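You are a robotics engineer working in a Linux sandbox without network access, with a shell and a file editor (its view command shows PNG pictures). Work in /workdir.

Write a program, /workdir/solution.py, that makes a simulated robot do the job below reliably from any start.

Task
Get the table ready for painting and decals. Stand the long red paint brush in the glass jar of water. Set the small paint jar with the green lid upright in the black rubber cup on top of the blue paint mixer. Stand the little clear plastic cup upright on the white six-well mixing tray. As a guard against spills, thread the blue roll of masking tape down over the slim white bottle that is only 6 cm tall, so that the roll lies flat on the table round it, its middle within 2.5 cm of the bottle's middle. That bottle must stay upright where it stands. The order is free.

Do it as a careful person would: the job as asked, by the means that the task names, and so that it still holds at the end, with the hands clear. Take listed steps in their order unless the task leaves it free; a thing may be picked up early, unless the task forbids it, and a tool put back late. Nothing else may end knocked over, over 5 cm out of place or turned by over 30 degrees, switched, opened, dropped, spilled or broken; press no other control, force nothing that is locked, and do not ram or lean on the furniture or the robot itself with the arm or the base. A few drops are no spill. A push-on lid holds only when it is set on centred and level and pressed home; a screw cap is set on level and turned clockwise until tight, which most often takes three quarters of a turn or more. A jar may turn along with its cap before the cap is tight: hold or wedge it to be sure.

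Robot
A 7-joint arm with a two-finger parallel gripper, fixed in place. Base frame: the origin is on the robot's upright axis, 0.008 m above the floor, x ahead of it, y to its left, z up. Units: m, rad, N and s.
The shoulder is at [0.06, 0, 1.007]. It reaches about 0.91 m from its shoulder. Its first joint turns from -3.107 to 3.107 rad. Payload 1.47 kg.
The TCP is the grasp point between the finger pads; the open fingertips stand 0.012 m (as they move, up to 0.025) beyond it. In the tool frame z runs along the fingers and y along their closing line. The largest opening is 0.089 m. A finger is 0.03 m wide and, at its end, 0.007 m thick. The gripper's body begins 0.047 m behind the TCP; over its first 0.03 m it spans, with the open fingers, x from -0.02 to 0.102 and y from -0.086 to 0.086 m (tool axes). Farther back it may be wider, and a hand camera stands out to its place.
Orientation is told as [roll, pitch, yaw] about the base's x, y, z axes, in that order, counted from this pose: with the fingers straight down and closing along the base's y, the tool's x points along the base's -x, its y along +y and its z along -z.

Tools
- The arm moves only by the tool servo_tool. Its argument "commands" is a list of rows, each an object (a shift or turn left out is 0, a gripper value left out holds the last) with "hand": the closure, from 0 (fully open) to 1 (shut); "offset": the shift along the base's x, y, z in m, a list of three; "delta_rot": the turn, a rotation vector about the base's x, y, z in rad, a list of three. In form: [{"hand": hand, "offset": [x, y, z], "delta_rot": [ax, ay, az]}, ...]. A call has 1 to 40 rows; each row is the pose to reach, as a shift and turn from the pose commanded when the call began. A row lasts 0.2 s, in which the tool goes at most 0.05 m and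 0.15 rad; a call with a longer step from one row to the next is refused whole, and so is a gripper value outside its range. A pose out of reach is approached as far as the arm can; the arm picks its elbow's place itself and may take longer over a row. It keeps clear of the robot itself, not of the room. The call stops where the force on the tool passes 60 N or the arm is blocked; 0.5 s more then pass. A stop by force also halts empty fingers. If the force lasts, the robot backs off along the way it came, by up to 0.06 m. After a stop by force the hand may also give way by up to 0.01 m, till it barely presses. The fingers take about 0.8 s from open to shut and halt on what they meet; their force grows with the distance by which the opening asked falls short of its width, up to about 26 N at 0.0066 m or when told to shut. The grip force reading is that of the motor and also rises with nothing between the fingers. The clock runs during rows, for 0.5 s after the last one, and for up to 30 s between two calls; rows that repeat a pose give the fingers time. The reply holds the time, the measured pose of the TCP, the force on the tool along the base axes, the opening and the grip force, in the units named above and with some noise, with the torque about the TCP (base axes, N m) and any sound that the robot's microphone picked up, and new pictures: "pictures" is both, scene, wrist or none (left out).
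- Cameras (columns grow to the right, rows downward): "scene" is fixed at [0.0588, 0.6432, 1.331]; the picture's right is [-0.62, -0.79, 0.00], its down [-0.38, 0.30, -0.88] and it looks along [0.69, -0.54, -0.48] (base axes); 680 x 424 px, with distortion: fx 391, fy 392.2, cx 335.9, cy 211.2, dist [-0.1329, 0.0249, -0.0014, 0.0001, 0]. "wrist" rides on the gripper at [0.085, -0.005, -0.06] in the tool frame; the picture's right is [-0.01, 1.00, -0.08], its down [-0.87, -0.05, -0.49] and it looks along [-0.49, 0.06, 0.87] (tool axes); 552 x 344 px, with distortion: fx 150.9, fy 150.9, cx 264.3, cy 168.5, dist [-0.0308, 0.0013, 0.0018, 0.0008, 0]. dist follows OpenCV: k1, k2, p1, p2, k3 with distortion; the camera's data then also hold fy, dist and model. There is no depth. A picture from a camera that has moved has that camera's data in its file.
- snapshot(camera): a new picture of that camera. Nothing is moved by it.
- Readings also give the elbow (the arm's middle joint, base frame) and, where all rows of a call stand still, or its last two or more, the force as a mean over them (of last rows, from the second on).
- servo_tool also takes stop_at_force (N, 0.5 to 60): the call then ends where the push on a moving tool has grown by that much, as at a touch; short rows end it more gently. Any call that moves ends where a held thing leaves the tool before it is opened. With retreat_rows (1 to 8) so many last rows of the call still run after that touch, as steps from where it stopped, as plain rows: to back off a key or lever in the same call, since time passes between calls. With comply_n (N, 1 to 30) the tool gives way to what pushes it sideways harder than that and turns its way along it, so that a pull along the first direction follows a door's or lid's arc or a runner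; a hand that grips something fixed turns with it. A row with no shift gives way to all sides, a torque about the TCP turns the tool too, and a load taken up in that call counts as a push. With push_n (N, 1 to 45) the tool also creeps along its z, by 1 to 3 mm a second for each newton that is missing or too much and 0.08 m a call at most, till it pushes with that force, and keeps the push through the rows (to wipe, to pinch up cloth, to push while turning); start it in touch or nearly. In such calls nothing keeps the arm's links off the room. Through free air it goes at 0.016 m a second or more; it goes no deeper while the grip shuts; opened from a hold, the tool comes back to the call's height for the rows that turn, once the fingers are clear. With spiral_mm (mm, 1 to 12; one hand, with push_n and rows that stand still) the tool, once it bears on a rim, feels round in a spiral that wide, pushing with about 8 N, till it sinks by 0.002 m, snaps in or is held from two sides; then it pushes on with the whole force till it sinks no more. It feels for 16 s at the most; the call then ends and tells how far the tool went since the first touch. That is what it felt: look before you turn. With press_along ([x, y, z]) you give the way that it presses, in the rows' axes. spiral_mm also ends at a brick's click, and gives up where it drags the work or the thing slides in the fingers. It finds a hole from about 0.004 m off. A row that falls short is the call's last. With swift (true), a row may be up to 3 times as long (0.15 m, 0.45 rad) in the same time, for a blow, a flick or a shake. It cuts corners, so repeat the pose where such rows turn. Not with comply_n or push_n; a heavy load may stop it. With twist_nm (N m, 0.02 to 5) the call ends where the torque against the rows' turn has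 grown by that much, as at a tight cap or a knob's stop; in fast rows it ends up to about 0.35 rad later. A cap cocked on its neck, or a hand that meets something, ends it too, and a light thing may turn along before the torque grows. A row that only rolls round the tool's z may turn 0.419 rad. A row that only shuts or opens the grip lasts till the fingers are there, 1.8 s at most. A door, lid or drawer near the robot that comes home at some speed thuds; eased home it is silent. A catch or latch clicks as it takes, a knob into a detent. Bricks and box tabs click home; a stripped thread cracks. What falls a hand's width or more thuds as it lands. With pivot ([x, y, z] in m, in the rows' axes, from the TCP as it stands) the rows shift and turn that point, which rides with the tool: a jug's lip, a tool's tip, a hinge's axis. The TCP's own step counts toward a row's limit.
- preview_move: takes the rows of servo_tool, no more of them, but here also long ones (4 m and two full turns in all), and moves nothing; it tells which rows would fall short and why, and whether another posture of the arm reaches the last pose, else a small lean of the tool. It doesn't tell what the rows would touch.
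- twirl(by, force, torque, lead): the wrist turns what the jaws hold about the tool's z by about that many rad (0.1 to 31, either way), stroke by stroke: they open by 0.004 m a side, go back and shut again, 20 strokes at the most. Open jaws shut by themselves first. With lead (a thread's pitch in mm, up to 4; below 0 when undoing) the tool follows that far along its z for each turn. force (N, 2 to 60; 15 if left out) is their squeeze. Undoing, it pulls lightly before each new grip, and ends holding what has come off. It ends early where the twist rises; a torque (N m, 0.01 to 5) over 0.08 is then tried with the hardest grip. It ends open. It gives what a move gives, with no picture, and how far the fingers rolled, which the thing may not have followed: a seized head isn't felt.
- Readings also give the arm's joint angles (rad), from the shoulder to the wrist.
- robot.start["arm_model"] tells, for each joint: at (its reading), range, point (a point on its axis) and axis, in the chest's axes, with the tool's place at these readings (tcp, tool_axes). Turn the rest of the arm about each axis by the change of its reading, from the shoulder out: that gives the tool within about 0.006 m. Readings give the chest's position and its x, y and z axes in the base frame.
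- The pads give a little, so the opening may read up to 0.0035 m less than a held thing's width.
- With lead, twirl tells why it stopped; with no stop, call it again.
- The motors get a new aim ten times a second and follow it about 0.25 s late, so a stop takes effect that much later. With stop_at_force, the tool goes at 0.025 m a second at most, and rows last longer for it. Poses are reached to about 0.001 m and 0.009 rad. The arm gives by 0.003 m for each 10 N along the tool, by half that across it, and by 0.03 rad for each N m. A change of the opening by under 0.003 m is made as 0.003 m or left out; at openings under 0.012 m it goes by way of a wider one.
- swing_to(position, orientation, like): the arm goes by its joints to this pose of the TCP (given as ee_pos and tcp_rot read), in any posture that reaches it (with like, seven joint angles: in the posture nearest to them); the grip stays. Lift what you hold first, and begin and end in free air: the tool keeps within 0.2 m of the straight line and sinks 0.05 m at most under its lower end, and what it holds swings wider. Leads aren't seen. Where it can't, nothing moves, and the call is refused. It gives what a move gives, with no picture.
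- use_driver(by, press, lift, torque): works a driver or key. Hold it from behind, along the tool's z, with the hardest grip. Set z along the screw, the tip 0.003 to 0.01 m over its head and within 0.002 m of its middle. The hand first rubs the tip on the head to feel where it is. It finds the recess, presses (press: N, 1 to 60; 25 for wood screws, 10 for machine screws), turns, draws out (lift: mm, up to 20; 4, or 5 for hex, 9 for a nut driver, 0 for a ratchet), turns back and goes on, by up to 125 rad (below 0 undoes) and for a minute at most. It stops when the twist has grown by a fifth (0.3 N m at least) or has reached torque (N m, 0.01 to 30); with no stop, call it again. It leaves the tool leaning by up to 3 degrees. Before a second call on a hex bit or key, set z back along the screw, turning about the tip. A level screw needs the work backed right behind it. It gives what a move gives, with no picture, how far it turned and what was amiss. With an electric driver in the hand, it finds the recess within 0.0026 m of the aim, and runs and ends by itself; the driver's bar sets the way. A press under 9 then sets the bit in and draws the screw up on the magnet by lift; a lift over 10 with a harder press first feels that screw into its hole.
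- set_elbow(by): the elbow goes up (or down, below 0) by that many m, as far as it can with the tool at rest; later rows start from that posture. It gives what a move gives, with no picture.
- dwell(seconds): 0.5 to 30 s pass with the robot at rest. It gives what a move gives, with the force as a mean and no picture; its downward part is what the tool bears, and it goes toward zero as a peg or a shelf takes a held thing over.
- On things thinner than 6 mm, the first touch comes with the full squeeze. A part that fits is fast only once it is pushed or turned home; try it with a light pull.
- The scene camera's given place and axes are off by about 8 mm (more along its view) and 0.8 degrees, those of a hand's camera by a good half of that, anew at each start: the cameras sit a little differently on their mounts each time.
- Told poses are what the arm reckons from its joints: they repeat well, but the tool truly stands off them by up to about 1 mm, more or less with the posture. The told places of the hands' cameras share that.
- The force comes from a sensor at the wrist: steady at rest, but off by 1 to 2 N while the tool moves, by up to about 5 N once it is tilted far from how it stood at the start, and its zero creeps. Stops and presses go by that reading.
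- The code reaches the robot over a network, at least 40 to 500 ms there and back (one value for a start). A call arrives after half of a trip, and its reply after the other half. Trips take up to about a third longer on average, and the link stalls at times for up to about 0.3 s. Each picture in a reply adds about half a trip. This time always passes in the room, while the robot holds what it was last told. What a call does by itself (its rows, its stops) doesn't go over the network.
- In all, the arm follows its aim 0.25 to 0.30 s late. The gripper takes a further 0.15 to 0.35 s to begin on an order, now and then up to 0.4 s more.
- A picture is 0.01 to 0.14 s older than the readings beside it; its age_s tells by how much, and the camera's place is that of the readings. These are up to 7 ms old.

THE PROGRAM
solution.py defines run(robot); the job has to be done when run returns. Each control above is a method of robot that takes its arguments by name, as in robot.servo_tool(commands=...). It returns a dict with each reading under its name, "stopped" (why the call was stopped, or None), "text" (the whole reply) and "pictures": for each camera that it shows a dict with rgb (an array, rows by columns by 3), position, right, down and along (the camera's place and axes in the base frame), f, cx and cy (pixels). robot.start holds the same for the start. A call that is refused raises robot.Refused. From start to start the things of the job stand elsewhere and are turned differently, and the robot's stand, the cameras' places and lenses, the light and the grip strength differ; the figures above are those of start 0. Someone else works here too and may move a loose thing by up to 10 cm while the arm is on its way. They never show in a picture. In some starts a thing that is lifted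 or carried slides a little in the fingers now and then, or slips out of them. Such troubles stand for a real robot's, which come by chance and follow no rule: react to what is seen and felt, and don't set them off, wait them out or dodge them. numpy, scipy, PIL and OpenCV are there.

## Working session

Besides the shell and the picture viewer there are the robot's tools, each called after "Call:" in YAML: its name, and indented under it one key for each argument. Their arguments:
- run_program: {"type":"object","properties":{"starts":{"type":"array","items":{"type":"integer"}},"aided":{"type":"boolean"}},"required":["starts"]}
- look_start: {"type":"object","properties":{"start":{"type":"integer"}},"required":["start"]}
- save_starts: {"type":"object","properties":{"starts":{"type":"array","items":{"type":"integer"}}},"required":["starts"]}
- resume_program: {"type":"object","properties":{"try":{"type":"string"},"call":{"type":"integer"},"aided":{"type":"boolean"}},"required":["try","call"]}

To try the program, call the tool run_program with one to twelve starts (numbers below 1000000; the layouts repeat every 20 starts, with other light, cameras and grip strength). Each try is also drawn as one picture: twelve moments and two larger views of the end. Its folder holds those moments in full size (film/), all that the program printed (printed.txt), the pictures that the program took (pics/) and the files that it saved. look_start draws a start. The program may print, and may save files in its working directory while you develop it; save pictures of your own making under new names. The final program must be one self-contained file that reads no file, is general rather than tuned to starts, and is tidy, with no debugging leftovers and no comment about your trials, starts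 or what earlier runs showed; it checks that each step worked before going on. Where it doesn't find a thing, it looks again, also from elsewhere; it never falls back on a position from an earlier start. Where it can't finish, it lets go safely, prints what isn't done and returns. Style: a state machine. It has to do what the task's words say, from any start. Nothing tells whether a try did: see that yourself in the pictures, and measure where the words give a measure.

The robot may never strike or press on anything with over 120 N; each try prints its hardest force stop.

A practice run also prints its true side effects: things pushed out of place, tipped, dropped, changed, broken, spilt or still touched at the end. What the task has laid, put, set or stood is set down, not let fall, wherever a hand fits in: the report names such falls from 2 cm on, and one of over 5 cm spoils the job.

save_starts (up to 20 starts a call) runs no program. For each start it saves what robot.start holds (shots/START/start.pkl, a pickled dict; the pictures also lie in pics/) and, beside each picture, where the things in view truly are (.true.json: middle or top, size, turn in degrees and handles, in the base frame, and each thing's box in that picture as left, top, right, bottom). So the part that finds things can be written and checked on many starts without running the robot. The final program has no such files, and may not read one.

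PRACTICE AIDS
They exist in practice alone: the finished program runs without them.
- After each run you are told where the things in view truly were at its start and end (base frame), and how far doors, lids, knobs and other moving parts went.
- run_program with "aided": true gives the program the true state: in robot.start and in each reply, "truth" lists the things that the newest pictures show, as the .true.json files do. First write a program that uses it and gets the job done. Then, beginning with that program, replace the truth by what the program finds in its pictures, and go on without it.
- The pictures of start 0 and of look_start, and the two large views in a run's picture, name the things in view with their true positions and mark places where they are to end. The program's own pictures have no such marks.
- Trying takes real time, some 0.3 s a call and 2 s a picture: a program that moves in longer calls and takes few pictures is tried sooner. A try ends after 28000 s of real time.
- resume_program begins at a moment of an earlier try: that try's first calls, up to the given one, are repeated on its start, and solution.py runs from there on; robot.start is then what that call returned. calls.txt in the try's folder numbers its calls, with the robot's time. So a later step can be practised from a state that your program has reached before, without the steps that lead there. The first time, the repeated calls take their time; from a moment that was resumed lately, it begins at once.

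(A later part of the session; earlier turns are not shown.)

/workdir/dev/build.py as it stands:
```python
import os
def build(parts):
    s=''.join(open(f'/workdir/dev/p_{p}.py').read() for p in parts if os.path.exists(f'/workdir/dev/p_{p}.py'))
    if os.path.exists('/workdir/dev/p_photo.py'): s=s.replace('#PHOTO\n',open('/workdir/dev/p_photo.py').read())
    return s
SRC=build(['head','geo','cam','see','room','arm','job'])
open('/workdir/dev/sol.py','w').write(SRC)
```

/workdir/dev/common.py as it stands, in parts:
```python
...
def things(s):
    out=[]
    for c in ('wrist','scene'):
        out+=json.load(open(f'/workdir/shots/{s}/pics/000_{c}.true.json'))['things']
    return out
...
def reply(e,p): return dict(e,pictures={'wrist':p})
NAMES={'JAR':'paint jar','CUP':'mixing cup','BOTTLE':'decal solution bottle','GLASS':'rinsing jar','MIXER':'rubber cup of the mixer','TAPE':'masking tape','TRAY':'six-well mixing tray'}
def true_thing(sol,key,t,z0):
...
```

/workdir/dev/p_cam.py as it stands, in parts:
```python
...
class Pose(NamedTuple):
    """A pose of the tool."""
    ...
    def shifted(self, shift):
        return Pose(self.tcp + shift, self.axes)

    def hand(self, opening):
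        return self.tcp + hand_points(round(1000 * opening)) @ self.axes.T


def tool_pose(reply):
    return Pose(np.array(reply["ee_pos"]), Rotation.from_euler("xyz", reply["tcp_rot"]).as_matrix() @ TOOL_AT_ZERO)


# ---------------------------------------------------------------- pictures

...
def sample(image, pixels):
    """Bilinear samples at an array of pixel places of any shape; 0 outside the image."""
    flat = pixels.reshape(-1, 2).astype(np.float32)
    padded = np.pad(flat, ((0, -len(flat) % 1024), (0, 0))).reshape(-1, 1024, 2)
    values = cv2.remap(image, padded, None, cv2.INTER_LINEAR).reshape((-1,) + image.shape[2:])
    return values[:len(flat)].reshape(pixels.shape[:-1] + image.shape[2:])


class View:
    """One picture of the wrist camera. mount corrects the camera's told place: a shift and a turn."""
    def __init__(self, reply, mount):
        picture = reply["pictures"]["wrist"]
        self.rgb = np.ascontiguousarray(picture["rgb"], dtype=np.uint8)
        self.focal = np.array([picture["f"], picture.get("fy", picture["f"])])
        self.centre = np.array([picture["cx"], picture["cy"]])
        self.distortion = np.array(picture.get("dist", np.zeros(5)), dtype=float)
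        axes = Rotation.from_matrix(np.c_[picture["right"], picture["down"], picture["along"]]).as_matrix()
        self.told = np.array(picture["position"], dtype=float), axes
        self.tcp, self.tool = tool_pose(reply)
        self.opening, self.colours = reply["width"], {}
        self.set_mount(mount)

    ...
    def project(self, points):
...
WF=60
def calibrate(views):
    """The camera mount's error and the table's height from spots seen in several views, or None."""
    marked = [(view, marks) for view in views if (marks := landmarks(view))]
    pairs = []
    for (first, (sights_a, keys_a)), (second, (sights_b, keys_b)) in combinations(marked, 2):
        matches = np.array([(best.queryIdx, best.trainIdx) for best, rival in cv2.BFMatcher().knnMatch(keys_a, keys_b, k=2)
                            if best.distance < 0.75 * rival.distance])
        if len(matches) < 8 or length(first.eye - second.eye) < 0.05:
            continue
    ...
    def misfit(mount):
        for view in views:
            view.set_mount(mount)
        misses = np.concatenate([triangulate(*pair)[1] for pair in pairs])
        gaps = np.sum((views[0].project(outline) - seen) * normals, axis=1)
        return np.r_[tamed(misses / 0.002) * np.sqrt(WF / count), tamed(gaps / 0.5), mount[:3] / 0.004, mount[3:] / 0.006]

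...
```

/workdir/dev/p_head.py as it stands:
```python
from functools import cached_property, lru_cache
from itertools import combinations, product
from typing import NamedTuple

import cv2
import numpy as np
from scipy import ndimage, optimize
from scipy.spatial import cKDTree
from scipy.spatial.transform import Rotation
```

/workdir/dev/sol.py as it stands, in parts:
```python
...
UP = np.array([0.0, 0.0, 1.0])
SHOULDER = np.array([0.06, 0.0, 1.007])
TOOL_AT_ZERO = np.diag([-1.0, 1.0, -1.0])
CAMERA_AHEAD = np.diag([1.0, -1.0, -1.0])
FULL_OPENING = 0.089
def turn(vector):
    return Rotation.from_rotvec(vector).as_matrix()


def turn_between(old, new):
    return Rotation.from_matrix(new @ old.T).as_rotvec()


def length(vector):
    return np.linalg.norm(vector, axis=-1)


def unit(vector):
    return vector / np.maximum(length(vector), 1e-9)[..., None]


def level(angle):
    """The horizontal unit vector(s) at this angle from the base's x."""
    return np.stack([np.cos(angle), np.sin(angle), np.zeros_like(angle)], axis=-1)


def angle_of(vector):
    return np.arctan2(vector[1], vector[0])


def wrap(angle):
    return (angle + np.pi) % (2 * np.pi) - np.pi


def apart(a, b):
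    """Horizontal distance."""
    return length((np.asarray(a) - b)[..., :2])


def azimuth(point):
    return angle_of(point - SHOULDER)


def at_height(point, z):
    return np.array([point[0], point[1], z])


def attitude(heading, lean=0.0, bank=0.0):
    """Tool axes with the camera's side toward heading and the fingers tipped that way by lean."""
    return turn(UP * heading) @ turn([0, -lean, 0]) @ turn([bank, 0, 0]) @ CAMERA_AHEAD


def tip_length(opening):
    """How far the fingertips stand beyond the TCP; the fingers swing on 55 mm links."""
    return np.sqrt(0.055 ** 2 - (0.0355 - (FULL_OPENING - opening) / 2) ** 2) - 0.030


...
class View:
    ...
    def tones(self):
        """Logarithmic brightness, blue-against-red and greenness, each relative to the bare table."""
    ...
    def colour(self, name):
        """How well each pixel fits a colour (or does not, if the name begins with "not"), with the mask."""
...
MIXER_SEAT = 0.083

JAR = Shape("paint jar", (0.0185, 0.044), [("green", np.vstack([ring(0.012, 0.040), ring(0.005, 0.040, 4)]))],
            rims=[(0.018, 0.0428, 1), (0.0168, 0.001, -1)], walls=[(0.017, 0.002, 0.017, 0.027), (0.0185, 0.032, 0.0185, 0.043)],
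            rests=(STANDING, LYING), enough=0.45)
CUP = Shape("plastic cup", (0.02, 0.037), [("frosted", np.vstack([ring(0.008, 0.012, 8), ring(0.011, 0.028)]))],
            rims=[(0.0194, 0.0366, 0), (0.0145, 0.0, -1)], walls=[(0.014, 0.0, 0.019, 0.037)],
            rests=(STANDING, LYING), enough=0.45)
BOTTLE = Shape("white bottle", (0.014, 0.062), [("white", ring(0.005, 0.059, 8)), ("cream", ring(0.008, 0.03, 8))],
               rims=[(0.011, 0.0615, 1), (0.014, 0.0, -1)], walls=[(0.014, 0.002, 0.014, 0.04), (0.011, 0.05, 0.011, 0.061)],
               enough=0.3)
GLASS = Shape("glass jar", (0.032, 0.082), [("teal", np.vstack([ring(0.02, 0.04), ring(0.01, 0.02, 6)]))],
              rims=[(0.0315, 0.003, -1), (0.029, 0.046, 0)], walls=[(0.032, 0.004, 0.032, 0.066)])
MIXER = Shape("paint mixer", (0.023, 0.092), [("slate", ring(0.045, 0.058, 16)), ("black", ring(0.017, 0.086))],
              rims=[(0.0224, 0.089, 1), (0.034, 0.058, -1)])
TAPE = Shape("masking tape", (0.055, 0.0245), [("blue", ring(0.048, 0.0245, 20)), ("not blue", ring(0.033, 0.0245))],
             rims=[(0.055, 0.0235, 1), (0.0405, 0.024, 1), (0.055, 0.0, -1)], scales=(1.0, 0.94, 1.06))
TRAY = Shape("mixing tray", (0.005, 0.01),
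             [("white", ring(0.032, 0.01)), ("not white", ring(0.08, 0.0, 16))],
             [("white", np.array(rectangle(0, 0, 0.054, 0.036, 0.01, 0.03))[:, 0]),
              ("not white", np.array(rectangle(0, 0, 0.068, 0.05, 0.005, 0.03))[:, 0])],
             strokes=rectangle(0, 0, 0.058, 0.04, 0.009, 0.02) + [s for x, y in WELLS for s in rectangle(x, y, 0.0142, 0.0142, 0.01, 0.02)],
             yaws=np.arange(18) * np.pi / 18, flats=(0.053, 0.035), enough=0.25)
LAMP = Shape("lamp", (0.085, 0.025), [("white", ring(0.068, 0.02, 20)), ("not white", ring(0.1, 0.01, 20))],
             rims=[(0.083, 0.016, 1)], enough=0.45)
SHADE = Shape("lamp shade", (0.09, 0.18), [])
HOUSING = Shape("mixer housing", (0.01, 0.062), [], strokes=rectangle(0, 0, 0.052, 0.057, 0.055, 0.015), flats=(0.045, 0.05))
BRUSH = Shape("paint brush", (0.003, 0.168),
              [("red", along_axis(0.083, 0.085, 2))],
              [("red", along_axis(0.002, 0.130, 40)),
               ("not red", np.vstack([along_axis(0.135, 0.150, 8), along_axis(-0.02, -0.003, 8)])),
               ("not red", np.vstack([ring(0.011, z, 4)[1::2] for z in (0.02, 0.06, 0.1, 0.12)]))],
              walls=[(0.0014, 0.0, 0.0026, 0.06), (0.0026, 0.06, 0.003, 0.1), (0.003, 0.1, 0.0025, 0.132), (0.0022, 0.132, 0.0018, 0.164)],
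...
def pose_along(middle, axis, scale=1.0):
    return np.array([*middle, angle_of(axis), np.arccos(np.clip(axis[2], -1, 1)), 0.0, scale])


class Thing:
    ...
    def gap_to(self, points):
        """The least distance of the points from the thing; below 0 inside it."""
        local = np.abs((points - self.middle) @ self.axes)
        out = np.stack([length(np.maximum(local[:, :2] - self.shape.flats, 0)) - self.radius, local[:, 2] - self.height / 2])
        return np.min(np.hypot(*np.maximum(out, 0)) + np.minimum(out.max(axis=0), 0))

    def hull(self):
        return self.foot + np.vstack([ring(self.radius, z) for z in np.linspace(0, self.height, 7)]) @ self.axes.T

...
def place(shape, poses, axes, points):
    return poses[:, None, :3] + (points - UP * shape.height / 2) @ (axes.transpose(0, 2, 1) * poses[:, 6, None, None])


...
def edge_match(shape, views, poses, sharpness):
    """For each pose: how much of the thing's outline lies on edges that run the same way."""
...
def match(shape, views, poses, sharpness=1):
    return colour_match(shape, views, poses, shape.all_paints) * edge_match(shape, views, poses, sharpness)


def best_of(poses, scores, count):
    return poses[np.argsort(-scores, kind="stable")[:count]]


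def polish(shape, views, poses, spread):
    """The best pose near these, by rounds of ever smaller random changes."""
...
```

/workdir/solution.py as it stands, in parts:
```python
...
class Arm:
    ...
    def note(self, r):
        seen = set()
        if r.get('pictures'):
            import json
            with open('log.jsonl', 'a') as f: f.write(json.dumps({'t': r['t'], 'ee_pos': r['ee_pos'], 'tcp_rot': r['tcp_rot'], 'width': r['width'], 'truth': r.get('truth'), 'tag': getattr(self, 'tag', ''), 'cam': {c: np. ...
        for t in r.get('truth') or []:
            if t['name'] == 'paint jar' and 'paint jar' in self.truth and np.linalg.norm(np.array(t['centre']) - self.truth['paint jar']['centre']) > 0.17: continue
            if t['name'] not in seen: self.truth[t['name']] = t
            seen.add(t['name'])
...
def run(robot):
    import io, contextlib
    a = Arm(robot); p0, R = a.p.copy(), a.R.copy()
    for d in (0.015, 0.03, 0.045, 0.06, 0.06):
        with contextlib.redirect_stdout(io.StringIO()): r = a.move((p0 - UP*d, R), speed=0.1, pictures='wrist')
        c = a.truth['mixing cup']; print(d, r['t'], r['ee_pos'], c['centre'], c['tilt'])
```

View /workdir/view/a.png

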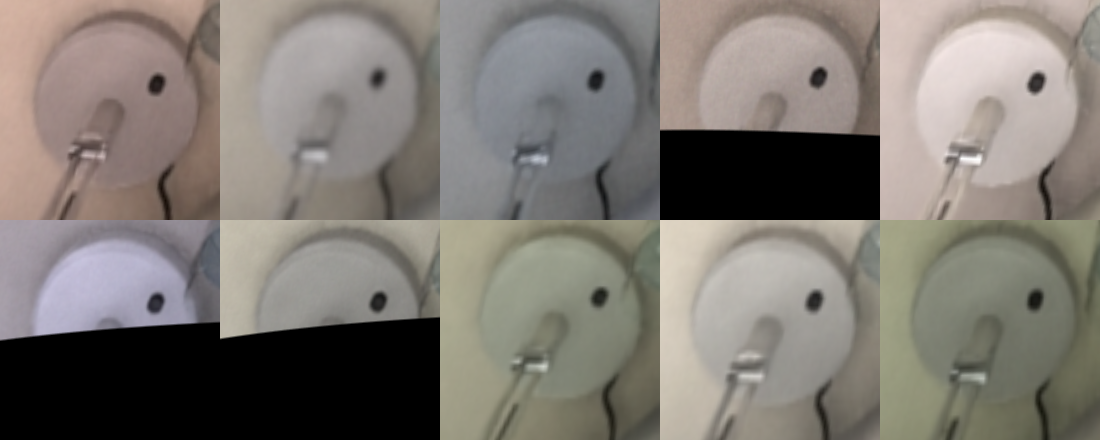

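```bash
cd /workdir/dev; sed -i '/^WF=60$/d; s/np.sqrt(WF \/ count)/np.sqrt(60 \/ count)/' p_cam.py
cat > p_room.py <<'E'

# ---------------------------------------------------------------- the room

def lamp_shade(lamp, views):
    """The shade hangs at a fixed place beside the lamp's base, whose turn is told by its dark switch."""
    yaws = np.arange(0, 2 * np.pi, 0.02)
    spots = lamp.foot + 0.02 * UP + level(yaws)[:, None] * np.linspace(0.047, 0.063, 5)[:, None]
    darkness = sum(sample(view.unhidden * cv2.morphologyEx(view.tones[..., 0], cv2.MORPH_BLACKHAT, np.ones((11, 11))),
                          view.project(spots)).mean(axis=1) for view in views)
    return Thing(SHADE, pose_along(lamp.foot + 0.21 * level(yaws[darkness.argmax()] - 1.07) + 0.385 * UP, UP))


def mixer_housing(mixer, views):
    poses = np.array([[*(mixer.foot + UP * HOUSING.height / 2), yaw, 0, 0, 1] for yaw in np.arange(0, np.pi, 0.04)])
    return Thing(HOUSING, poses[edge_match(HOUSING, views, poses, 0).argmax()])


class Room:
    """What is known of the table: its height, the things on it and the newest pictures of it."""

    def __init__(self):
        self.mount, self.table, self.things, self.views = np.zeros(6), None, {}, deque(maxlen=4)

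    def spot(self, shape, views, near, reach):
        """Look for a thing on the table in these pictures, and note it if it is there."""
        thing = max((search(shape, views, at_height(near, self.table), reach, pitch) for pitch in shape.rests),
                    key=lambda found: found.score * (1 - 0.05 * found.tilt))
        if not thing.seen:
            return None
        self.things[shape] = thing
        if shape is LAMP:
            self.things[SHADE] = lamp_shade(thing, views)
        if shape is MIXER:
            self.things[HOUSING] = mixer_housing(thing, views)
        return thing

    def gap(self, points, apart_from=()):
        return min((thing.gap_to(points) for shape, thing in self.things.items() if shape not in apart_from), default=1.0)

    def clutter(self, pose, opening):
        """The share of the fingers' room that no recent picture shows to be free."""
        points = np.vstack([pose.hand(opening), pose.hand(min(opening + 0.016, FULL_OPENING))])
        points = points[points[:, 2] < points[:, 2].min() + 0.02]
        return 1 - np.max([sample(view.colour("bare"), view.project(points))[:, 0] for view in self.views], axis=0).mean()

    def awkwardness(self, pose, opening, apart_from=()):
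        """A cost, roughly in metres, for a pose that is crowded, in the table or hard to reach."""
        points = pose.hand(opening)
        gap = self.gap(points, apart_from)
        blocked = max(0.002 - gap, self.table - 0.002 - points[:, 2].min(), 0) + strain(pose)
        return max(0.02 - gap, 0) + 10 * blocked

E
cat > p_arm.py <<'E'

# ---------------------------------------------------------------- the arm

ROW_TIME = 0.2


class Trouble(Exception):
    """A step did not work."""


def chart(pose):
    """Six numbers for a pose: its place, and its lean and spin against the arm's plane.

    Going straight in these numbers never winds the wrist past its stop.
    """
    local = turn(-UP * azimuth(pose.tcp)) @ pose.axes @ CAMERA_AHEAD
    lean = turn_onto(UP, local[:, 2])
    return np.r_[pose.tcp, lean[:2], angle_of(turn(-lean) @ local[:, 0])]


def unchart(numbers):
    lean, spin = turn([*numbers[3:5], 0]), turn(UP * numbers[5])
    return Pose(numbers[:3], turn(UP * azimuth(numbers[:3])) @ lean @ spin @ CAMERA_AHEAD)


def path_through(poses, shift_step, turn_step):
    """Closely spaced poses from the first (left out) through the others."""
    path = []
    for start, end in pairwise(map(chart, poses)):
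        probes = [unchart(numbers).axes for numbers in np.linspace(start, end, 9)]
        angle = 8 * max(length(turn_between(*pair)) for pair in pairwise(probes))
        count = int(max(length(end[:3] - start[:3]) / shift_step, angle / turn_step)) + 1
        path += map(unchart, np.linspace(start, end, count + 1)[1:])
    return path


def strain(pose):
    """By how much a pose would stretch, fold or wind the arm too far; 0 where it is easy to reach."""
    fingers, outward = pose.axes[:, 2], level(azimuth(pose.tcp))
    wrist = pose.tcp - 0.247 * fingers - 0.076 * unit(outward - fingers * (outward @ fingers))
    extent = length(wrist - SHOULDER)
    return max(0.22 - extent, extent - 0.632, 0) + 0.02 * max(abs(chart(pose)[5]) - 2.6, 0)


def outward_pose(angle, radius, z, lean):
    return Pose(at_height(SHOULDER + radius * level(angle), z), attitude(angle, lean))


def rest_pose(angle):
    """Drawn in, high over the table and looking down."""
    return outward_pose(angle, 0.38, SHOULDER[2] - 0.01, 0.35)


class Arm:
    def __init__(self, robot):
        self.robot = robot
        self.read(robot.start)

    def read(self, reply):
        self.pose, self.opening, self.joints = tool_pose(reply), reply["width"], reply["joint angles"]
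        return reply

    def servo(self, rows, opening=None, **options):
        if opening is not None:
            rows = [dict(row, hand=float(np.clip(1 - opening / FULL_OPENING, 0, 1))) for row in rows]
        return self.read(self.robot.servo_tool(commands=rows, **options))

    def follow(self, poses, speed, **options):
        """Go through the poses; returns why the robot stopped on the way, if it did."""
        path = path_through([self.pose, *poses], speed * ROW_TIME, 0.65 * ROW_TIME)
        for first in range(0, len(path), 20):
            part = path[first:first + 20]
            rows = [{"offset": (pose.tcp - self.pose.tcp).tolist(),
                     "delta_rot": turn_between(self.pose.axes, pose.axes).tolist()} for pose in part]
            if stopped := self.servo(rows, **options)["stopped"]:
                return stopped
            if length(part[-1].tcp - self.pose.tcp) > 0.006 or length(turn_between(self.pose.axes, part[-1].axes)) > 0.06:
                return "the arm fell short"
        return None

    def move(self, *poses, speed=0.18, opening=None):
        if stopped := self.follow(poses, speed, opening=opening):
            raise Trouble(stopped)

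    def feel(self, *poses, force, speed):
        """Go slowly through the poses until something is touched; tells whether it was."""
        stopped = self.follow(poses, speed, stop_at_force=force)
        if stopped and "force" not in stopped:
            raise Trouble(stopped)
        return bool(stopped)

    def grip(self, opening):
        self.servo([{}] * 5, opening)

    def picture(self):
        return self.servo([{"offset": [0.0, 0.0, 0.0]}], pictures="wrist")

    def straighten(self):
        """Swing to the rest pose with the elbow straight above the arm's line."""
        angle = azimuth(self.pose.tcp)
        tcp, axes = rest_pose(angle)
        self.read(self.robot.swing_to(
            position=tcp.tolist(), orientation=Rotation.from_matrix(axes @ TOOL_AT_ZERO).as_euler("xyz").tolist(),
            like=[float(angle), -0.5, 0.0, 2.5, 0.0, 0.8, 0.0]))

E
cat > p_job.py <<'E'

# ---------------------------------------------------------------- the four chores

PINCH = 0.008  # how far beyond the TCP the pads take hold
HEADINGS = np.arange(30) * np.pi / 15


def pinching(point, axes):
    return Pose(point - PINCH * axes[:, 2], axes)


class Chore:
    """Take one thing to its goal and stand it there."""

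    shape = goal = wording = None
    opening, squeeze, release = 0.06, 0.0, 0.058  # the jaws' opening to approach, to hold and to let go
    widths = (0.028, 0.042)                       # the opening that is read while the thing is held
    lean = 0.3                                    # the usual lean of the fingers
    pinch_height = 0.038                          # above the thing's foot
    entry = 0.022                                 # the thing comes straight down on its seat from this height
    standoffs = (0.055, 0.09, 0.02)               # how far the hand stands back to see the goal
    seat_tolerance = 0.004

    def __init__(self, room):
        self.room, self.done, self.attempts = room, False, 0

    def grips(self, thing):
        """Ways to take hold of the thing, each with a cost."""
        point = thing.foot + self.pinch_height * thing.axis
        if thing.tilt < 0.6:
            for heading, extra in product(HEADINGS, (0.0, 0.12, 0.3, 0.5)):
                yield pinching(point, turn(turn_onto(UP, thing.axis)) @ attitude(heading, self.lean + extra)), 0.03 * extra
        else:
            point = thing.middle + 0.008 * thing.axis + 0.004 * UP
            for flip, leans in ((0.0, (-0.4, -0.3, -0.15)), (np.pi, (1.05, 0.9, 0.75))):
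                for lean in leans:
                    yield pinching(point, attitude(angle_of(thing.axis) + flip, lean)), 0.0

    def feet(self, held):
        """Places for the thing's foot, each with a cost."""
        raise NotImplementedError

    def seats(self, pose, held):
        """Poses that stand the thing, as it is held at this pose, upright on its goal; each with a cost."""
        upright = turn(turn_onto(held.axis, UP)) @ pose.axes
        for yaw in HEADINGS:
            turned = Pose(np.zeros(3), turn(UP * yaw) @ upright)
            standing = held.carried(pose, turned)
            for foot, cost in self.feet(standing):
                yield turned.shifted(foot - standing.foot), cost

    def best_seat(self, pose, held):
        def total(seat, cost):
            return (cost + self.room.awkwardness(seat, self.release, [self.shape])
                    + 10 * strain(self.way_in(seat)[0]) + 0.002 * abs(chart(seat)[5]))

        return min(((total(seat, cost), seat) for seat, cost in self.seats(pose, held)), key=itemgetter(0))

    def best_grip(self, thing):
        """The grip that suits both where the thing is and where it has to go."""
        grips = sorted(((cost + self.room.awkwardness(grip, self.opening, [self.shape]) + 0.002 * abs(chart(grip)[5])
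                         + 0.03 * self.room.clutter(grip, self.opening), grip) for grip, cost in self.grips(thing)),
                       key=itemgetter(0))
        seat_costs, best = {}, (np.inf, None)
        for cost, grip in grips:
            if cost < best[0]:
                kind = tuple(np.round(thing.axis @ grip.axes, 2))
                if kind not in seat_costs:
                    seat_costs[kind] = self.best_seat(grip, thing)[0]
                best = min(best, (cost + seat_costs[kind], grip), key=itemgetter(0))
        return best[1]

    def way_in(self, seat):
        return [seat.shifted(self.entry * UP), seat.shifted(0.012 * UP)]

    def way_out(self, pose):
        return [pose.shifted(0.07 * UP)]

    def inspect(self, view, held):
        """The held thing as the picture shows it, in case it has slid in the fingers."""
        expected = match(self.shape, [view], held.pose[None])[0]
        found = polish(self.shape, [view], held.pose[None], [0.003, 0.003, 0.003, 0, 0.08, 0.08, 0])
        return found if found.seen and found.score > expected + 0.1 else held

    def in_place(self, views):
        """The thing, if the pictures show it on its goal."""
        raise NotImplementedError


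class JarChore(Chore):
    shape, goal, wording = JAR, MIXER, "the paint jar is not in the mixer's cup"

    def feet(self, held):
        yield self.room.things[MIXER].foot + MIXER_SEAT * UP, 0.0

    def in_place(self, views):
        seat = self.room.things[MIXER].foot + MIXER_SEAT * UP
        jar = search(JAR, views, seat, 0.02)
        return jar if jar.seen and apart(jar.foot, seat) < 0.0055 else None


class CupChore(Chore):
    shape, goal, wording = CUP, TRAY, "the plastic cup is not on the mixing tray"
    squeeze, widths, lean, pinch_height, seat_tolerance = 0.034, (0.0352, 0.043), 0.36, 0.032, 0.01

    def feet(self, held):
        """The two crossings of the ribs between the wells."""
        tray = self.room.things[TRAY]
        for side in (-1, 1):
            yield tray.top + side * 0.018 * tray.axes[:, 0], 0.0

    def in_place(self, views):
        cup = max((search(CUP, views, foot, 0.008) for foot, _ in self.feet(None)), key=attrgetter("score"))
        return cup if cup.score > 0.35 else None


class TapeChore(Chore):
    shape, goal, wording = TAPE, BOTTLE, "the masking tape is not round the white bottle"
    opening, release, widths = 0.04, 0.028, (0.012, 0.026)
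    lean, pinch_height, entry, standoffs, seat_tolerance = 0.25, 0.022, 0.08, (0.085, 0.12, 0.05), 0.012

    def grips(self, thing):
        """By the wall, with one finger in the hole."""
        for heading, side in product(HEADINGS, (-1, 1)):
            wall = thing.foot + 0.845 * thing.radius * level(heading + side * np.pi / 2)
            yield pinching(wall + self.pinch_height * UP, attitude(heading, self.lean)), 0.0

    def feet(self, held):
        """Off the bottle's middle, to leave room for the inner finger."""
        yield self.room.things[BOTTLE].foot - 0.013 * level(angle_of(held.foot)), 0.0

    def way_out(self, pose):
        return [pose.shifted(0.09 * UP)]

    def inspect(self, view, held):
        found = polish(TAPE, [view], held.pose[None], [0.004, 0.004, 0.006, 0, 0.12, 0.12, 0])
        return found if found.seen else held

    def in_place(self, views):
        bottle = search(BOTTLE, views, self.room.things[BOTTLE].foot, 0.02)
        tape = search(TAPE, views, bottle.foot, 0.04)
        return tape if tape.seen and bottle.score > 0.15 and apart(tape.foot, bottle.foot) < 0.024 else None


class BrushChore(Chore):
    shape, goal, wording = BRUSH, GLASS, "the brush is not in the glass jar"
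    opening, release, widths = 0.022, 0.024, (0.002, 0.009)
    standoffs, seat_tolerance = (0.19, 0.24), 0.035
    STEEP = 1.19

    def grips(self, thing):
        """Across the handle, with the camera over its end."""
        heading = angle_of(-thing.axis)
        for back in (0.04, 0.031, 0.022, 0.013, 0.004):
            point = thing.middle - back * thing.axis
            outward = azimuth(point)
            axes = attitude(outward + np.clip(wrap(heading - outward), -2.9, 2.9))
            yield Pose(point + (tip_length(self.opening) - thing.radius) * UP, axes), 0.4 * abs(back - 0.031)

    def seats(self, pose, held):
        """Bristles on the bottom at the near side, the handle leaning toward the far rim."""
        glass, self.bristles = self.room.things[GLASS], (held.top - pose.tcp) @ pose.axes
        for aside in np.linspace(-0.5, 0.5, 11):
            heading = azimuth(glass.foot) + aside
            axes = attitude(heading, self.STEEP)
            yield Pose(glass.foot + 0.008 * UP - 0.015 * level(heading) - axes @ self.bristles, axes), 0.0

    def way_in(self, seat):
        ahead = level(angle_of(seat.axes[:, 2]))
        return [seat.shifted(forward * ahead + up * UP) for forward, up in ((0.015, 0.107), (0.022, 0.077), (0.002, 0.006))]

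    def way_out(self, pose):
        clear = pose.shifted(0.02 * UP - 0.06 * pose.axes[:, 2])
        heading = angle_of(pose.axes[:, 2])
        return [clear, Pose(at_height(clear.tcp - 0.09 * level(heading), self.room.table + 0.17), attitude(heading, 0.9))]

    def inspect(self, view, held):
        return held

    def in_place(self, views):
        glass, poses = self.room.things[GLASS], []
        for yaw, tilt in product(np.arange(0, 2 * np.pi, 0.05), np.arange(0.2, 0.75, 0.025)):
            rising = np.cos(tilt) * UP + np.sin(tilt) * level(yaw)
            poses.append(pose_along(glass.middle + 0.04 * rising, -rising))
        poses = best_of(np.array(poses), match(BRUSH, views, np.array(poses), 0), 20)
        brush = polish(BRUSH, views, poses, [0.004, 0.004, 0.002, 0, 0.04, 0.04, 0])
        return brush if brush.score > 0.25 and glass.gap_to(brush.top[None]) < 0.008 else None


# ---------------------------------------------------------------- the state machine

class Job:
    """Each state is a method that does one step, checks it and returns the next state."""

    MOST_ATTEMPTS = 6

    def __init__(self, robot):
        self.robot, self.arm, self.room = robot, Arm(robot), Room()
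        self.chores = [kind(self.room) for kind in (BrushChore, JarChore, CupChore, TapeChore)]
        self.middle = azimuth(self.arm.pose.tcp)
        self.chore = self.grip = self.seat = self.hold = None
        self.realignments = 0

    def run(self):
        state = self.survey
        while state:
            try:
                state = state()
            except (Trouble, self.robot.Refused) as trouble:
                print(f"{state.__name__}: {trouble}")
                state = self.recover if self.chore and state != self.recover else self.finish

    # ---- helpers

    def held(self, pose):
        """The thing in the fingers as it would be with the tool at this pose."""
        thing, noted_at = self.hold
        return thing.carried(noted_at, pose)

    def bulk(self, pose):
        points = pose.hand(self.arm.opening)
        return np.vstack([points, self.held(pose).hull()]) if self.hold else points

    def travel(self, goal, opening=None):
        """Rise, cross over and come down on the goal, by the lowest way that clears everything known."""
        start, routes = self.arm.pose, []
        carried = [self.chore.shape] if self.hold else []
        hang = max(pose.tcp[2] - self.bulk(pose)[:, 2].min() for pose in (start, goal))
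        wanted = min(0.022, *(self.room.gap(self.bulk(pose), carried) for pose in (start, goal))) - 0.002
        heights = (0.085, 0.11, 0.15) if apart(start.tcp, goal.tcp) > 0.03 else (0.0, 0.085, 0.15)
        for draw_in, height in product((1.0, 0.5, 0.4), heights):
            z = max(start.tcp[2], goal.tcp[2], self.room.table + height + hang)
            ends = [Pose(at_height(pose.tcp, z), pose.axes) for pose in (start, goal)]
            inner = [pose.shifted(min(draw_in - apart(pose.tcp, SHOULDER), 0) * level(azimuth(pose.tcp))) for pose in ends]
            route = [ends[0], *inner, ends[1], goal]
            gap = min(self.room.gap(self.bulk(pose), carried) for pose in path_through([start, *route], 0.02, 0.15))
            routes.append((gap, route))
            if gap >= wanted:
                break
        self.arm.move(*max(routes, key=itemgetter(0))[1], opening=opening)

    def look(self):
        self.room.views.append(View(self.arm.picture(), self.room.mount))
        return self.room.views[-1]

    def look_from(self, pose):
        if self.room.table is None:
            self.arm.move(pose)
        else:
            self.travel(pose, FULL_OPENING)
        return self.look()

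    def sweep(self, shift=0.0):
        """Pictures of the near and the far part of the work place."""
        poses = [rest_pose(self.middle + shift + aside) for aside in (-0.3, 0.3)]
        poses += [outward_pose(self.middle + shift + aside, 0.455, self.room.table + 0.17, 0.8) for aside in (0.55, 0.1, -0.35)]
        return [self.look_from(pose) for pose in poses]

    def lookout(self, spot, aside):
        """A pose from which the empty hand's camera sees a spot well."""
        def cost(pose):
            sight = (spot - pose.tcp) @ pose.axes - (0.085, 0.0, -0.06)
            return (self.room.awkwardness(pose, FULL_OPENING) + 0.05 * length(sight)
                    + 0.03 * abs(np.arctan2(-sight[0], sight[2]) - 0.4))

        angle = azimuth(spot) + aside / apart(spot, SHOULDER)
        return min((outward_pose(angle, radius, self.room.table + 0.16, lean)
                    for radius, lean in product(np.arange(0.3, 0.75, 0.03), (0.0, 0.2, 0.45, 0.7, 0.9))), key=cost)

    def look_at(self, spot):
        turned = 0.015 * (self.chore.attempts % 3)
        return [self.look_from(self.lookout(spot, aside + turned)) for aside in (-0.06, 0.03)]

    def find(self, shape):
        """Look for a thing where it was last seen, then all over the table from changing places."""
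        known = self.room.things.get(shape)
        for shift in (None, 0.15, -0.45, 0.6):
            if shift is not None:
                known = self.room.spot(shape, self.sweep(shift), SHOULDER + 0.4 * level(self.middle + shift), 0.7)
            if known and self.room.spot(shape, self.look_at(known.middle), known.middle, 0.18):
                return
        self.chore.attempts += 2
        raise Trouble(f"the {shape.name} is not to be seen")

    def check_hold(self):
        low, high = self.chore.widths
        if not low < self.arm.opening < high:
            self.hold = None
            raise Trouble(f"the {self.chore.shape.name} is not in the fingers")

    def inspect(self):
        view = self.look()
        self.check_hold()
        self.hold = self.chore.inspect(view, self.held(self.arm.pose)), self.arm.pose
        return view

    # ---- states

    def survey(self):
        self.arm.straighten()
        views = []
        for asides in ((0.0, -0.4, 0.4), (0.85, 0.2, -0.2, -0.85), (-1.3, -0.6, 0.6, 1.2)):
            views += [self.look_from(rest_pose(self.middle + aside)) for aside in asides]
            if found := calibrate(views):
                self.room.mount, self.room.table = found
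                anchors = [thing for shape in (TAPE, MIXER) if (thing := self.room.spot(shape, views, SHOULDER, 0.8))]
                if anchors:
                    break
        else:
            raise Trouble("the work place is not to be seen")
        self.middle = np.mean([azimuth(thing.middle) for thing in anchors])
        views = sorted(views, key=lambda view: abs(azimuth(view.tcp) - self.middle))[:2] + self.sweep()
        self.room.mount, self.room.table = calibrate(views) or found
        for shape in (LAMP, MIXER, GLASS, TRAY, BOTTLE, TAPE, JAR, CUP, BRUSH):
            self.room.spot(shape, views, SHOULDER + 0.4 * level(self.middle), 0.7)
        for shift in (0.2, -0.2):
            if LAMP not in self.room.things:
                self.room.spot(LAMP, self.sweep(shift), SHOULDER, 1.1)
        return self.choose

    def choose(self):
        waiting = [chore for chore in self.chores if not chore.done and chore.attempts < self.MOST_ATTEMPTS]
        if not waiting:
            return self.withdraw
        self.chore = min(waiting, key=lambda chore: chore.attempts // 3)
        self.chore.attempts += 1
        if abs(self.arm.joints[2]) > 0.4:
            self.travel(rest_pose(azimuth(self.arm.pose.tcp)))
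            self.arm.straighten()
        return self.locate

    def locate(self):
        if self.chore.goal not in self.room.things or self.chore.attempts > 1:
            self.find(self.chore.goal)
        self.find(self.chore.shape)
        return self.approach

    def approach(self):
        """Hover over the thing and correct until it is seen where the grip expects it."""
        chore, thing = self.chore, self.room.things[self.chore.shape]
        for _ in range(6):
            grip = chore.best_grip(thing)
            rise = thing.hull()[:, 2].max() + 0.025 - grip.hand(chore.opening)[:, 2].min()
            self.travel(grip.shifted(rise * UP), chore.opening)
            before, thing = thing, self.room.spot(chore.shape, [self.look()], thing.middle, 0.13)
            if not thing:
                raise Trouble(f"the {chore.shape.name} is no longer under the hand")
            if max(apart(thing.foot, before.foot), apart(thing.top, before.top)) < 0.006:
                self.grip = grip.shifted(thing.middle - before.middle)
                self.arm.move(self.grip.shifted((rise - 0.012) * UP), speed=0.08)
                return self.grasp
        raise Trouble(f"the {chore.shape.name} does not stay where it is seen")

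    def grasp(self):
        arm, chore = self.arm, self.chore
        if chore.shape is BRUSH:
            blocked = arm.feel(self.grip.shifted(0.006 * UP), force=5, speed=0.025)
            if not blocked and arm.feel(self.grip.shifted(-0.008 * UP), force=4, speed=0.008):
                arm.move(arm.pose.shifted(0.001 * UP))
        else:
            blocked = arm.feel(self.grip, force=5, speed=0.025)
        if blocked:
            raise Trouble("the fingers met something on the way down")
        arm.grip(chore.squeeze)
        thing, closing = self.room.things[chore.shape], arm.pose.axes[:, 1]
        if chore.shape is not TAPE:
            thing = thing.carried(arm.pose, arm.pose.shifted(closing * (closing @ (arm.pose.tcp - thing.middle))))
        self.hold, self.grip, self.realignments = (thing, arm.pose), arm.pose, 0
        self.check_hold()
        return self.lift

    def lift(self):
        self.arm.move(self.grip.shifted(0.03 * UP), speed=0.08)
        self.inspect()
        return self.align

    def align(self):
        """Carry the thing near its goal, and measure both afresh."""
        chore = self.chore
        for standoff in chore.standoffs:
            over = chore.way_in(chore.best_seat(self.arm.pose, self.held(self.arm.pose))[1])[0]
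            self.travel(over.shifted(-standoff * level(angle_of(np.cross(UP, over.axes[:, 1])))))
            if self.room.spot(chore.goal, [self.inspect()], self.room.things[chore.goal].middle, 0.13):
                self.seat = chore.best_seat(self.arm.pose, self.held(self.arm.pose))[1]
                return self.set_down
        raise Trouble(f"the {chore.goal.name} is not where it was")

    def set_down(self):
        arm, chore = self.arm, self.chore
        over, *way = chore.way_in(self.seat)
        arm.move(over, speed=0.12)
        touched = arm.feel(*way, force=3.5, speed=0.025) or arm.feel(self.seat.shifted(-0.007 * UP), force=2, speed=0.008)
        self.check_hold()
        early = arm.pose.tcp[2] - self.seat.tcp[2]
        if early < chore.seat_tolerance and (touched or chore.shape is BRUSH):
            return self.release
        arm.move(Pose(at_height(arm.pose.tcp, over.tcp[2]), over.axes), speed=0.06)
        self.realignments += 1
        if self.realignments > 2:
            raise Trouble(f"the {chore.shape.name} does not come to rest on its place")
        return self.align

    def release(self):
        self.room.things[self.chore.shape], self.hold = self.held(self.arm.pose), None
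        self.arm.grip(self.chore.release)
        self.arm.move(*self.chore.way_out(self.arm.pose), speed=0.08)
        return self.verify

    def verify(self):
        chore = self.chore
        self.arm.grip(FULL_OPENING)
        thing = chore.in_place([self.look()]) or chore.in_place(self.look_at(self.room.things[chore.goal].top))
        if not thing:
            raise Trouble(chore.wording)
        self.room.things[chore.shape], chore.done = thing, True
        return self.choose

    def recover(self):
        """Put back what is still held, let go and rise."""
        arm, (low, high) = self.arm, self.chore.widths
        if self.hold and low < arm.opening < high:
            self.travel(self.grip.shifted(0.025 * UP))
            arm.feel(self.grip.shifted(-0.003 * UP), force=3, speed=0.01)
        self.hold = None
        arm.grip(min(max(self.chore.release, arm.opening + 0.008), FULL_OPENING))
        arm.move(arm.pose.shifted(max(self.room.table + 0.12 - arm.pose.tcp[2], 0.02) * UP), speed=0.08)
        return self.choose

    def withdraw(self):
        self.chore = None
        self.travel(rest_pose(self.middle))
        return self.finish

    def finish(self):
        for chore in self.chores:
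            if not chore.done:
                print(f"Not done: {chore.wording}.")


def run(robot):
    Job(robot).run()
E
python - <<'E'
s=open('/workdir/dev/p_head.py').read()
s=s.replace("from functools","from collections import deque\nfrom functools").replace("combinations, product\n","combinations, pairwise, product\nfrom operator import attrgetter, itemgetter\n")
open('/workdir/dev/p_head.py','w').write(s)
s=open('/workdir/dev/p_geo.py').read()
s=s.replace('''def level(angle)''','''def turn_onto(old, new):
    """The least turn that takes one unit vector onto another."""
    axis = np.cross(old, new)
    return unit(axis) * np.arctan2(length(axis), old @ new)


def level(angle)''').replace(", bank=0.0","").replace(" @ turn([bank, 0, 0])","")
open('/workdir/dev/p_geo.py','w').write(s)
E
cat > harness.py <<'E'


# ================= DEV HARNESS (not in the final file) =================
import json as _json, time as _time, traceback as _tb, functools as _ft
_LOG=[None]
def _log(*a):
    with open('out.txt','a') as f: print(*a,file=f)
def _r(x,n=3): return np.round(np.asarray(x,float),n).tolist()
class _Rob:
    def __init__(s,r): s.r=r; s.start=r.start; s.Refused=r.Refused; s.n=0; s.tag=''; s.job=None; s.note(r.start); s.truth=[]
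    def note(s,r):
        if r.get('pictures'):
            s.truth=r.get('truth') or []
            with open('log.jsonl','a') as f: f.write(_json.dumps({'t':r['t'],'n':s.n,'ee_pos':r['ee_pos'],'tcp_rot':r['tcp_rot'],'width':r['width'],'truth':r.get('truth'),'tag':s.tag,'mount':s.job.room.mount.tolist() if s.job else None,'table':s.job.room.table if s.job else None,'hold':s.job.held(tool_pose(r)).pose.tolist() if s.job and s.job.hold else None,'things':{k.name:t.pose.tolist() for k,t in s.job.room.things.items()} if s.job else None,'cam':{c:np.array(p['position']).tolist()+[p['age_s']] for c,p in r['pictures'].items()}})+'\n')
    def __getattr__(s,name):
        def call(**k):
            r=getattr(s.r,name)(**k); s.n+=1; s.note(r)
            _log(f"   #{s.n} {name[:5]} t={r['t']:.1f} p={_r(r['ee_pos'],4)} F={r['ft_force']} w={r['width']} g={r['grip_force']} q={_r(r['joint angles'],1)}",'PIC' if r.get('pictures') else '',r['stopped'] or '',r.get('sound') or '')
            return r
        return call
_TN={'paint jar':'paint jar','plastic cup':'mixing cup','white bottle':'decal solution bottle','glass jar':'rinsing jar','paint mixer':'paint mixer','masking tape':'masking tape','mixing tray':'six-well mixing tray','paint brush':'paint brush'}
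def _th(t):
    if t is None: return 'None'
    s=f"{t.shape.name} s={t.score:.2f} m={_r(t.middle,4)} tilt={np.degrees(t.tilt):.0f} yaw={np.degrees(angle_of(t.axis) if t.tilt>.01 else t.pose[3]):.0f} sc={t.scale:.2f}"
    T=[x for x in _LOG[0].truth if x['name']==_TN.get(t.shape.name) and 'centre' in x]
    if T:
        x=min(T,key=lambda x:length(t.middle-x['centre'])); s+=f" ERR={_r((t.middle-x['centre'])*1000,0)} ttilt={x.get('tilt')}"
    return s
def _wrap(cls,name,after,before=None):
    f=cls.__dict__[name]
    @_ft.wraps(f)
    def g(*a,**k):
        if before: before(*a)
        r=f(*a,**k)
        if after: after(r,*a)
        return r
    setattr(cls,name,g)
def _enter(n):
    def f(j):
        _LOG[0].tag=n+':'+(j.chore.shape.name if j.chore else ''); _log('STATE',_LOG[0].tag,f'cpu={_time.process_time():.0f}')
    return f
_names=list(Job.__dict__); _names=[n for n in _names[_names.index('survey'):] if not n.startswith('__')]
for _n in _names: _wrap(Job,_n,None,_enter(_n))
_wrap(Room,'spot',lambda r,s,sh,*a:_log('  spot',sh.name if r is None else '',_th(r)))
for _c in (Chore,JarChore,CupChore,TapeChore,BrushChore):
    if 'inspect' in _c.__dict__: _wrap(_c,'inspect',lambda r,s,v,h,*a:_log('  inspect',_th(r),'in tool',_r((r.middle-v.tcp)@v.tool,4),_r(r.axis@v.tool,2)))
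    if 'in_place' in _c.__dict__: _wrap(_c,'in_place',lambda r,*a:_log('  in_place',_th(r)))
_wrap(Chore,'best_grip',lambda r,s,t:_log('  grip',_r(chart(r)),f'awk={s.room.awkwardness(r,s.opening,[s.shape]):.3f} clut={s.room.clutter(r,s.opening):.2f}'))
_wrap(Chore,'best_seat',lambda r,*a:_log('  seat',_r(chart(r[1]),4),f'cost={r[0]:.3f}'))
_search0=search
def search(*a,**k):
    r=_search0(*a,**k)
    if not r.seen and r.score>0.2 and (r.tilt<1 or r.shape is BRUSH): _log('     weak',_th(r))
    return r
_cal0=calibrate
def calibrate(v):
    r=_cal0(v); _log('  calibrate',r and (_r(r[0]*1000,1),round(float(r[1]),4))); return r
_print=print
def print(*a,**k):
    _print(*a,**k)
    if 'file' not in k: _log('PRINT',*a)
def run(robot):
    rob=_LOG[0]=_Rob(robot); rob.job=Job(rob)
    try: rob.job.run()
    except Exception: print(_tb.format_exc()[-900:])
E
cat > mk.sh <<'E'
cd /workdir/dev; python build.py; if [ "$1" = final ]; then cp sol.py ../solution.py; else cat sol.py harness.py > ../solution.py; fi; cd ..; python -c "import solution"; wc -l dev/sol.py
E
sh mk.sh
```

```text
1161 dev/sol.py
```

Call:
run_program:
  starts: [0]
  aided: true

```text
start 0: the program ran to its end; ended at 420 s after 195 calls; force stops 0; side effects: none; picture: runs/009_start0/film.png
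truly, at the start (base frame, m): paint brush middle [0.379, 0.068, 0.755], turned 138.0 degrees; rinsing jar middle [0.735, 0.018, 0.793], turned -60.0 degrees; paint jar middle [0.535, 0.076, 0.772], turned -59.0 degrees; rubber cup of the mixer top [0.607, -0.027, 0.835], turned -49.0 degrees; mixing cup middle [0.335, 0.191, 0.771], turned 68.0 degrees; six-well mixing tray middle [0.665, 0.458, 0.757], turned -132.0 degrees; masking tape middle [0.433, 0.232, 0.764], turned -49.0 degrees; decal solution bottle middle [0.551, 0.203, 0.782], turned -49.0 degrees; mixer cup middle [0.607, -0.027, 0.834], slid to -0.0 (shut 0.0, open 0.004); jar lid middle [0.535, 0.076, 0.79], turned -59.0 degrees; paint mixer middle [0.607, -0.027, 0.788], turned -49.0 degrees; paint mixer plug middle [0.782, -0.137, 0.892], turned -139.0 degrees
truly, at the end (base frame, m): paint brush middle [0.386, 0.077, 0.755], turned 139.0 degrees; rinsing jar middle [0.735, 0.018, 0.793], turned -60.0 degrees; paint jar middle [0.605, -0.027, 0.855], turned -71.0 degrees; rubber cup of the mixer top [0.607, -0.027, 0.835], turned -49.0 degrees; mixing cup middle [0.654, 0.449, 0.781], turned 30.0 degrees; six-well mixing tray middle [0.665, 0.458, 0.757], turned -132.0 degrees; masking tape middle [0.547, 0.191, 0.764], turned -87.0 degrees; white work table top [0.27, 0.555, 0.752], turned -49.0 degrees; decal solution bottle middle [0.551, 0.203, 0.782], turned -49.0 degrees; jar lid middle [0.605, -0.027, 0.873], turned -71.0 degrees; bottle cap middle [0.551, 0.203, 0.81], turned -49.0 degrees; mixer cup middle [0.607, -0.027, 0.834], slid to -0.0 (shut 0.0, open 0.004); paint mixer middle [0.607, -0.027, 0.788], turned -49.0 degrees; model seat middle [0.413, 0.319, 0.765], turned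 127.0 degrees; jar lid middle [0.525, 0.34, 0.79], turned -34.0 degrees; model seat middle [0.432, 0.332, 0.765], turned 120.0 degrees
truly, parts that move: mixer cup slides from 0 (shut) to 4 (open) mm: -0 at the start, -0 to -0 on the way, -0 at the end; mixer switch turns from -14 (shut) to 14 (open) degrees: -14 at the start, -14 to -14 on the way, -14 at the end; nipper handle turns from 0 (shut) to 19 (open) degrees: -0 at the start, -0 to -0 on the way, -0 at the end; desk lamp switch slides from 0 (shut) to 2 (open) mm: -0 at the start, -0 to -0 on the way, -0 at the end
align: the glass jar is not where it was
grasp: the paint brush is not in the fingers
grasp: the paint brush is not in the fingers
grasp: the paint brush is not in the fingers
grasp: the paint brush is not in the fingers
grasp: the paint brush is not in the fingers
Not done: the brush is not in the glass jar.
```

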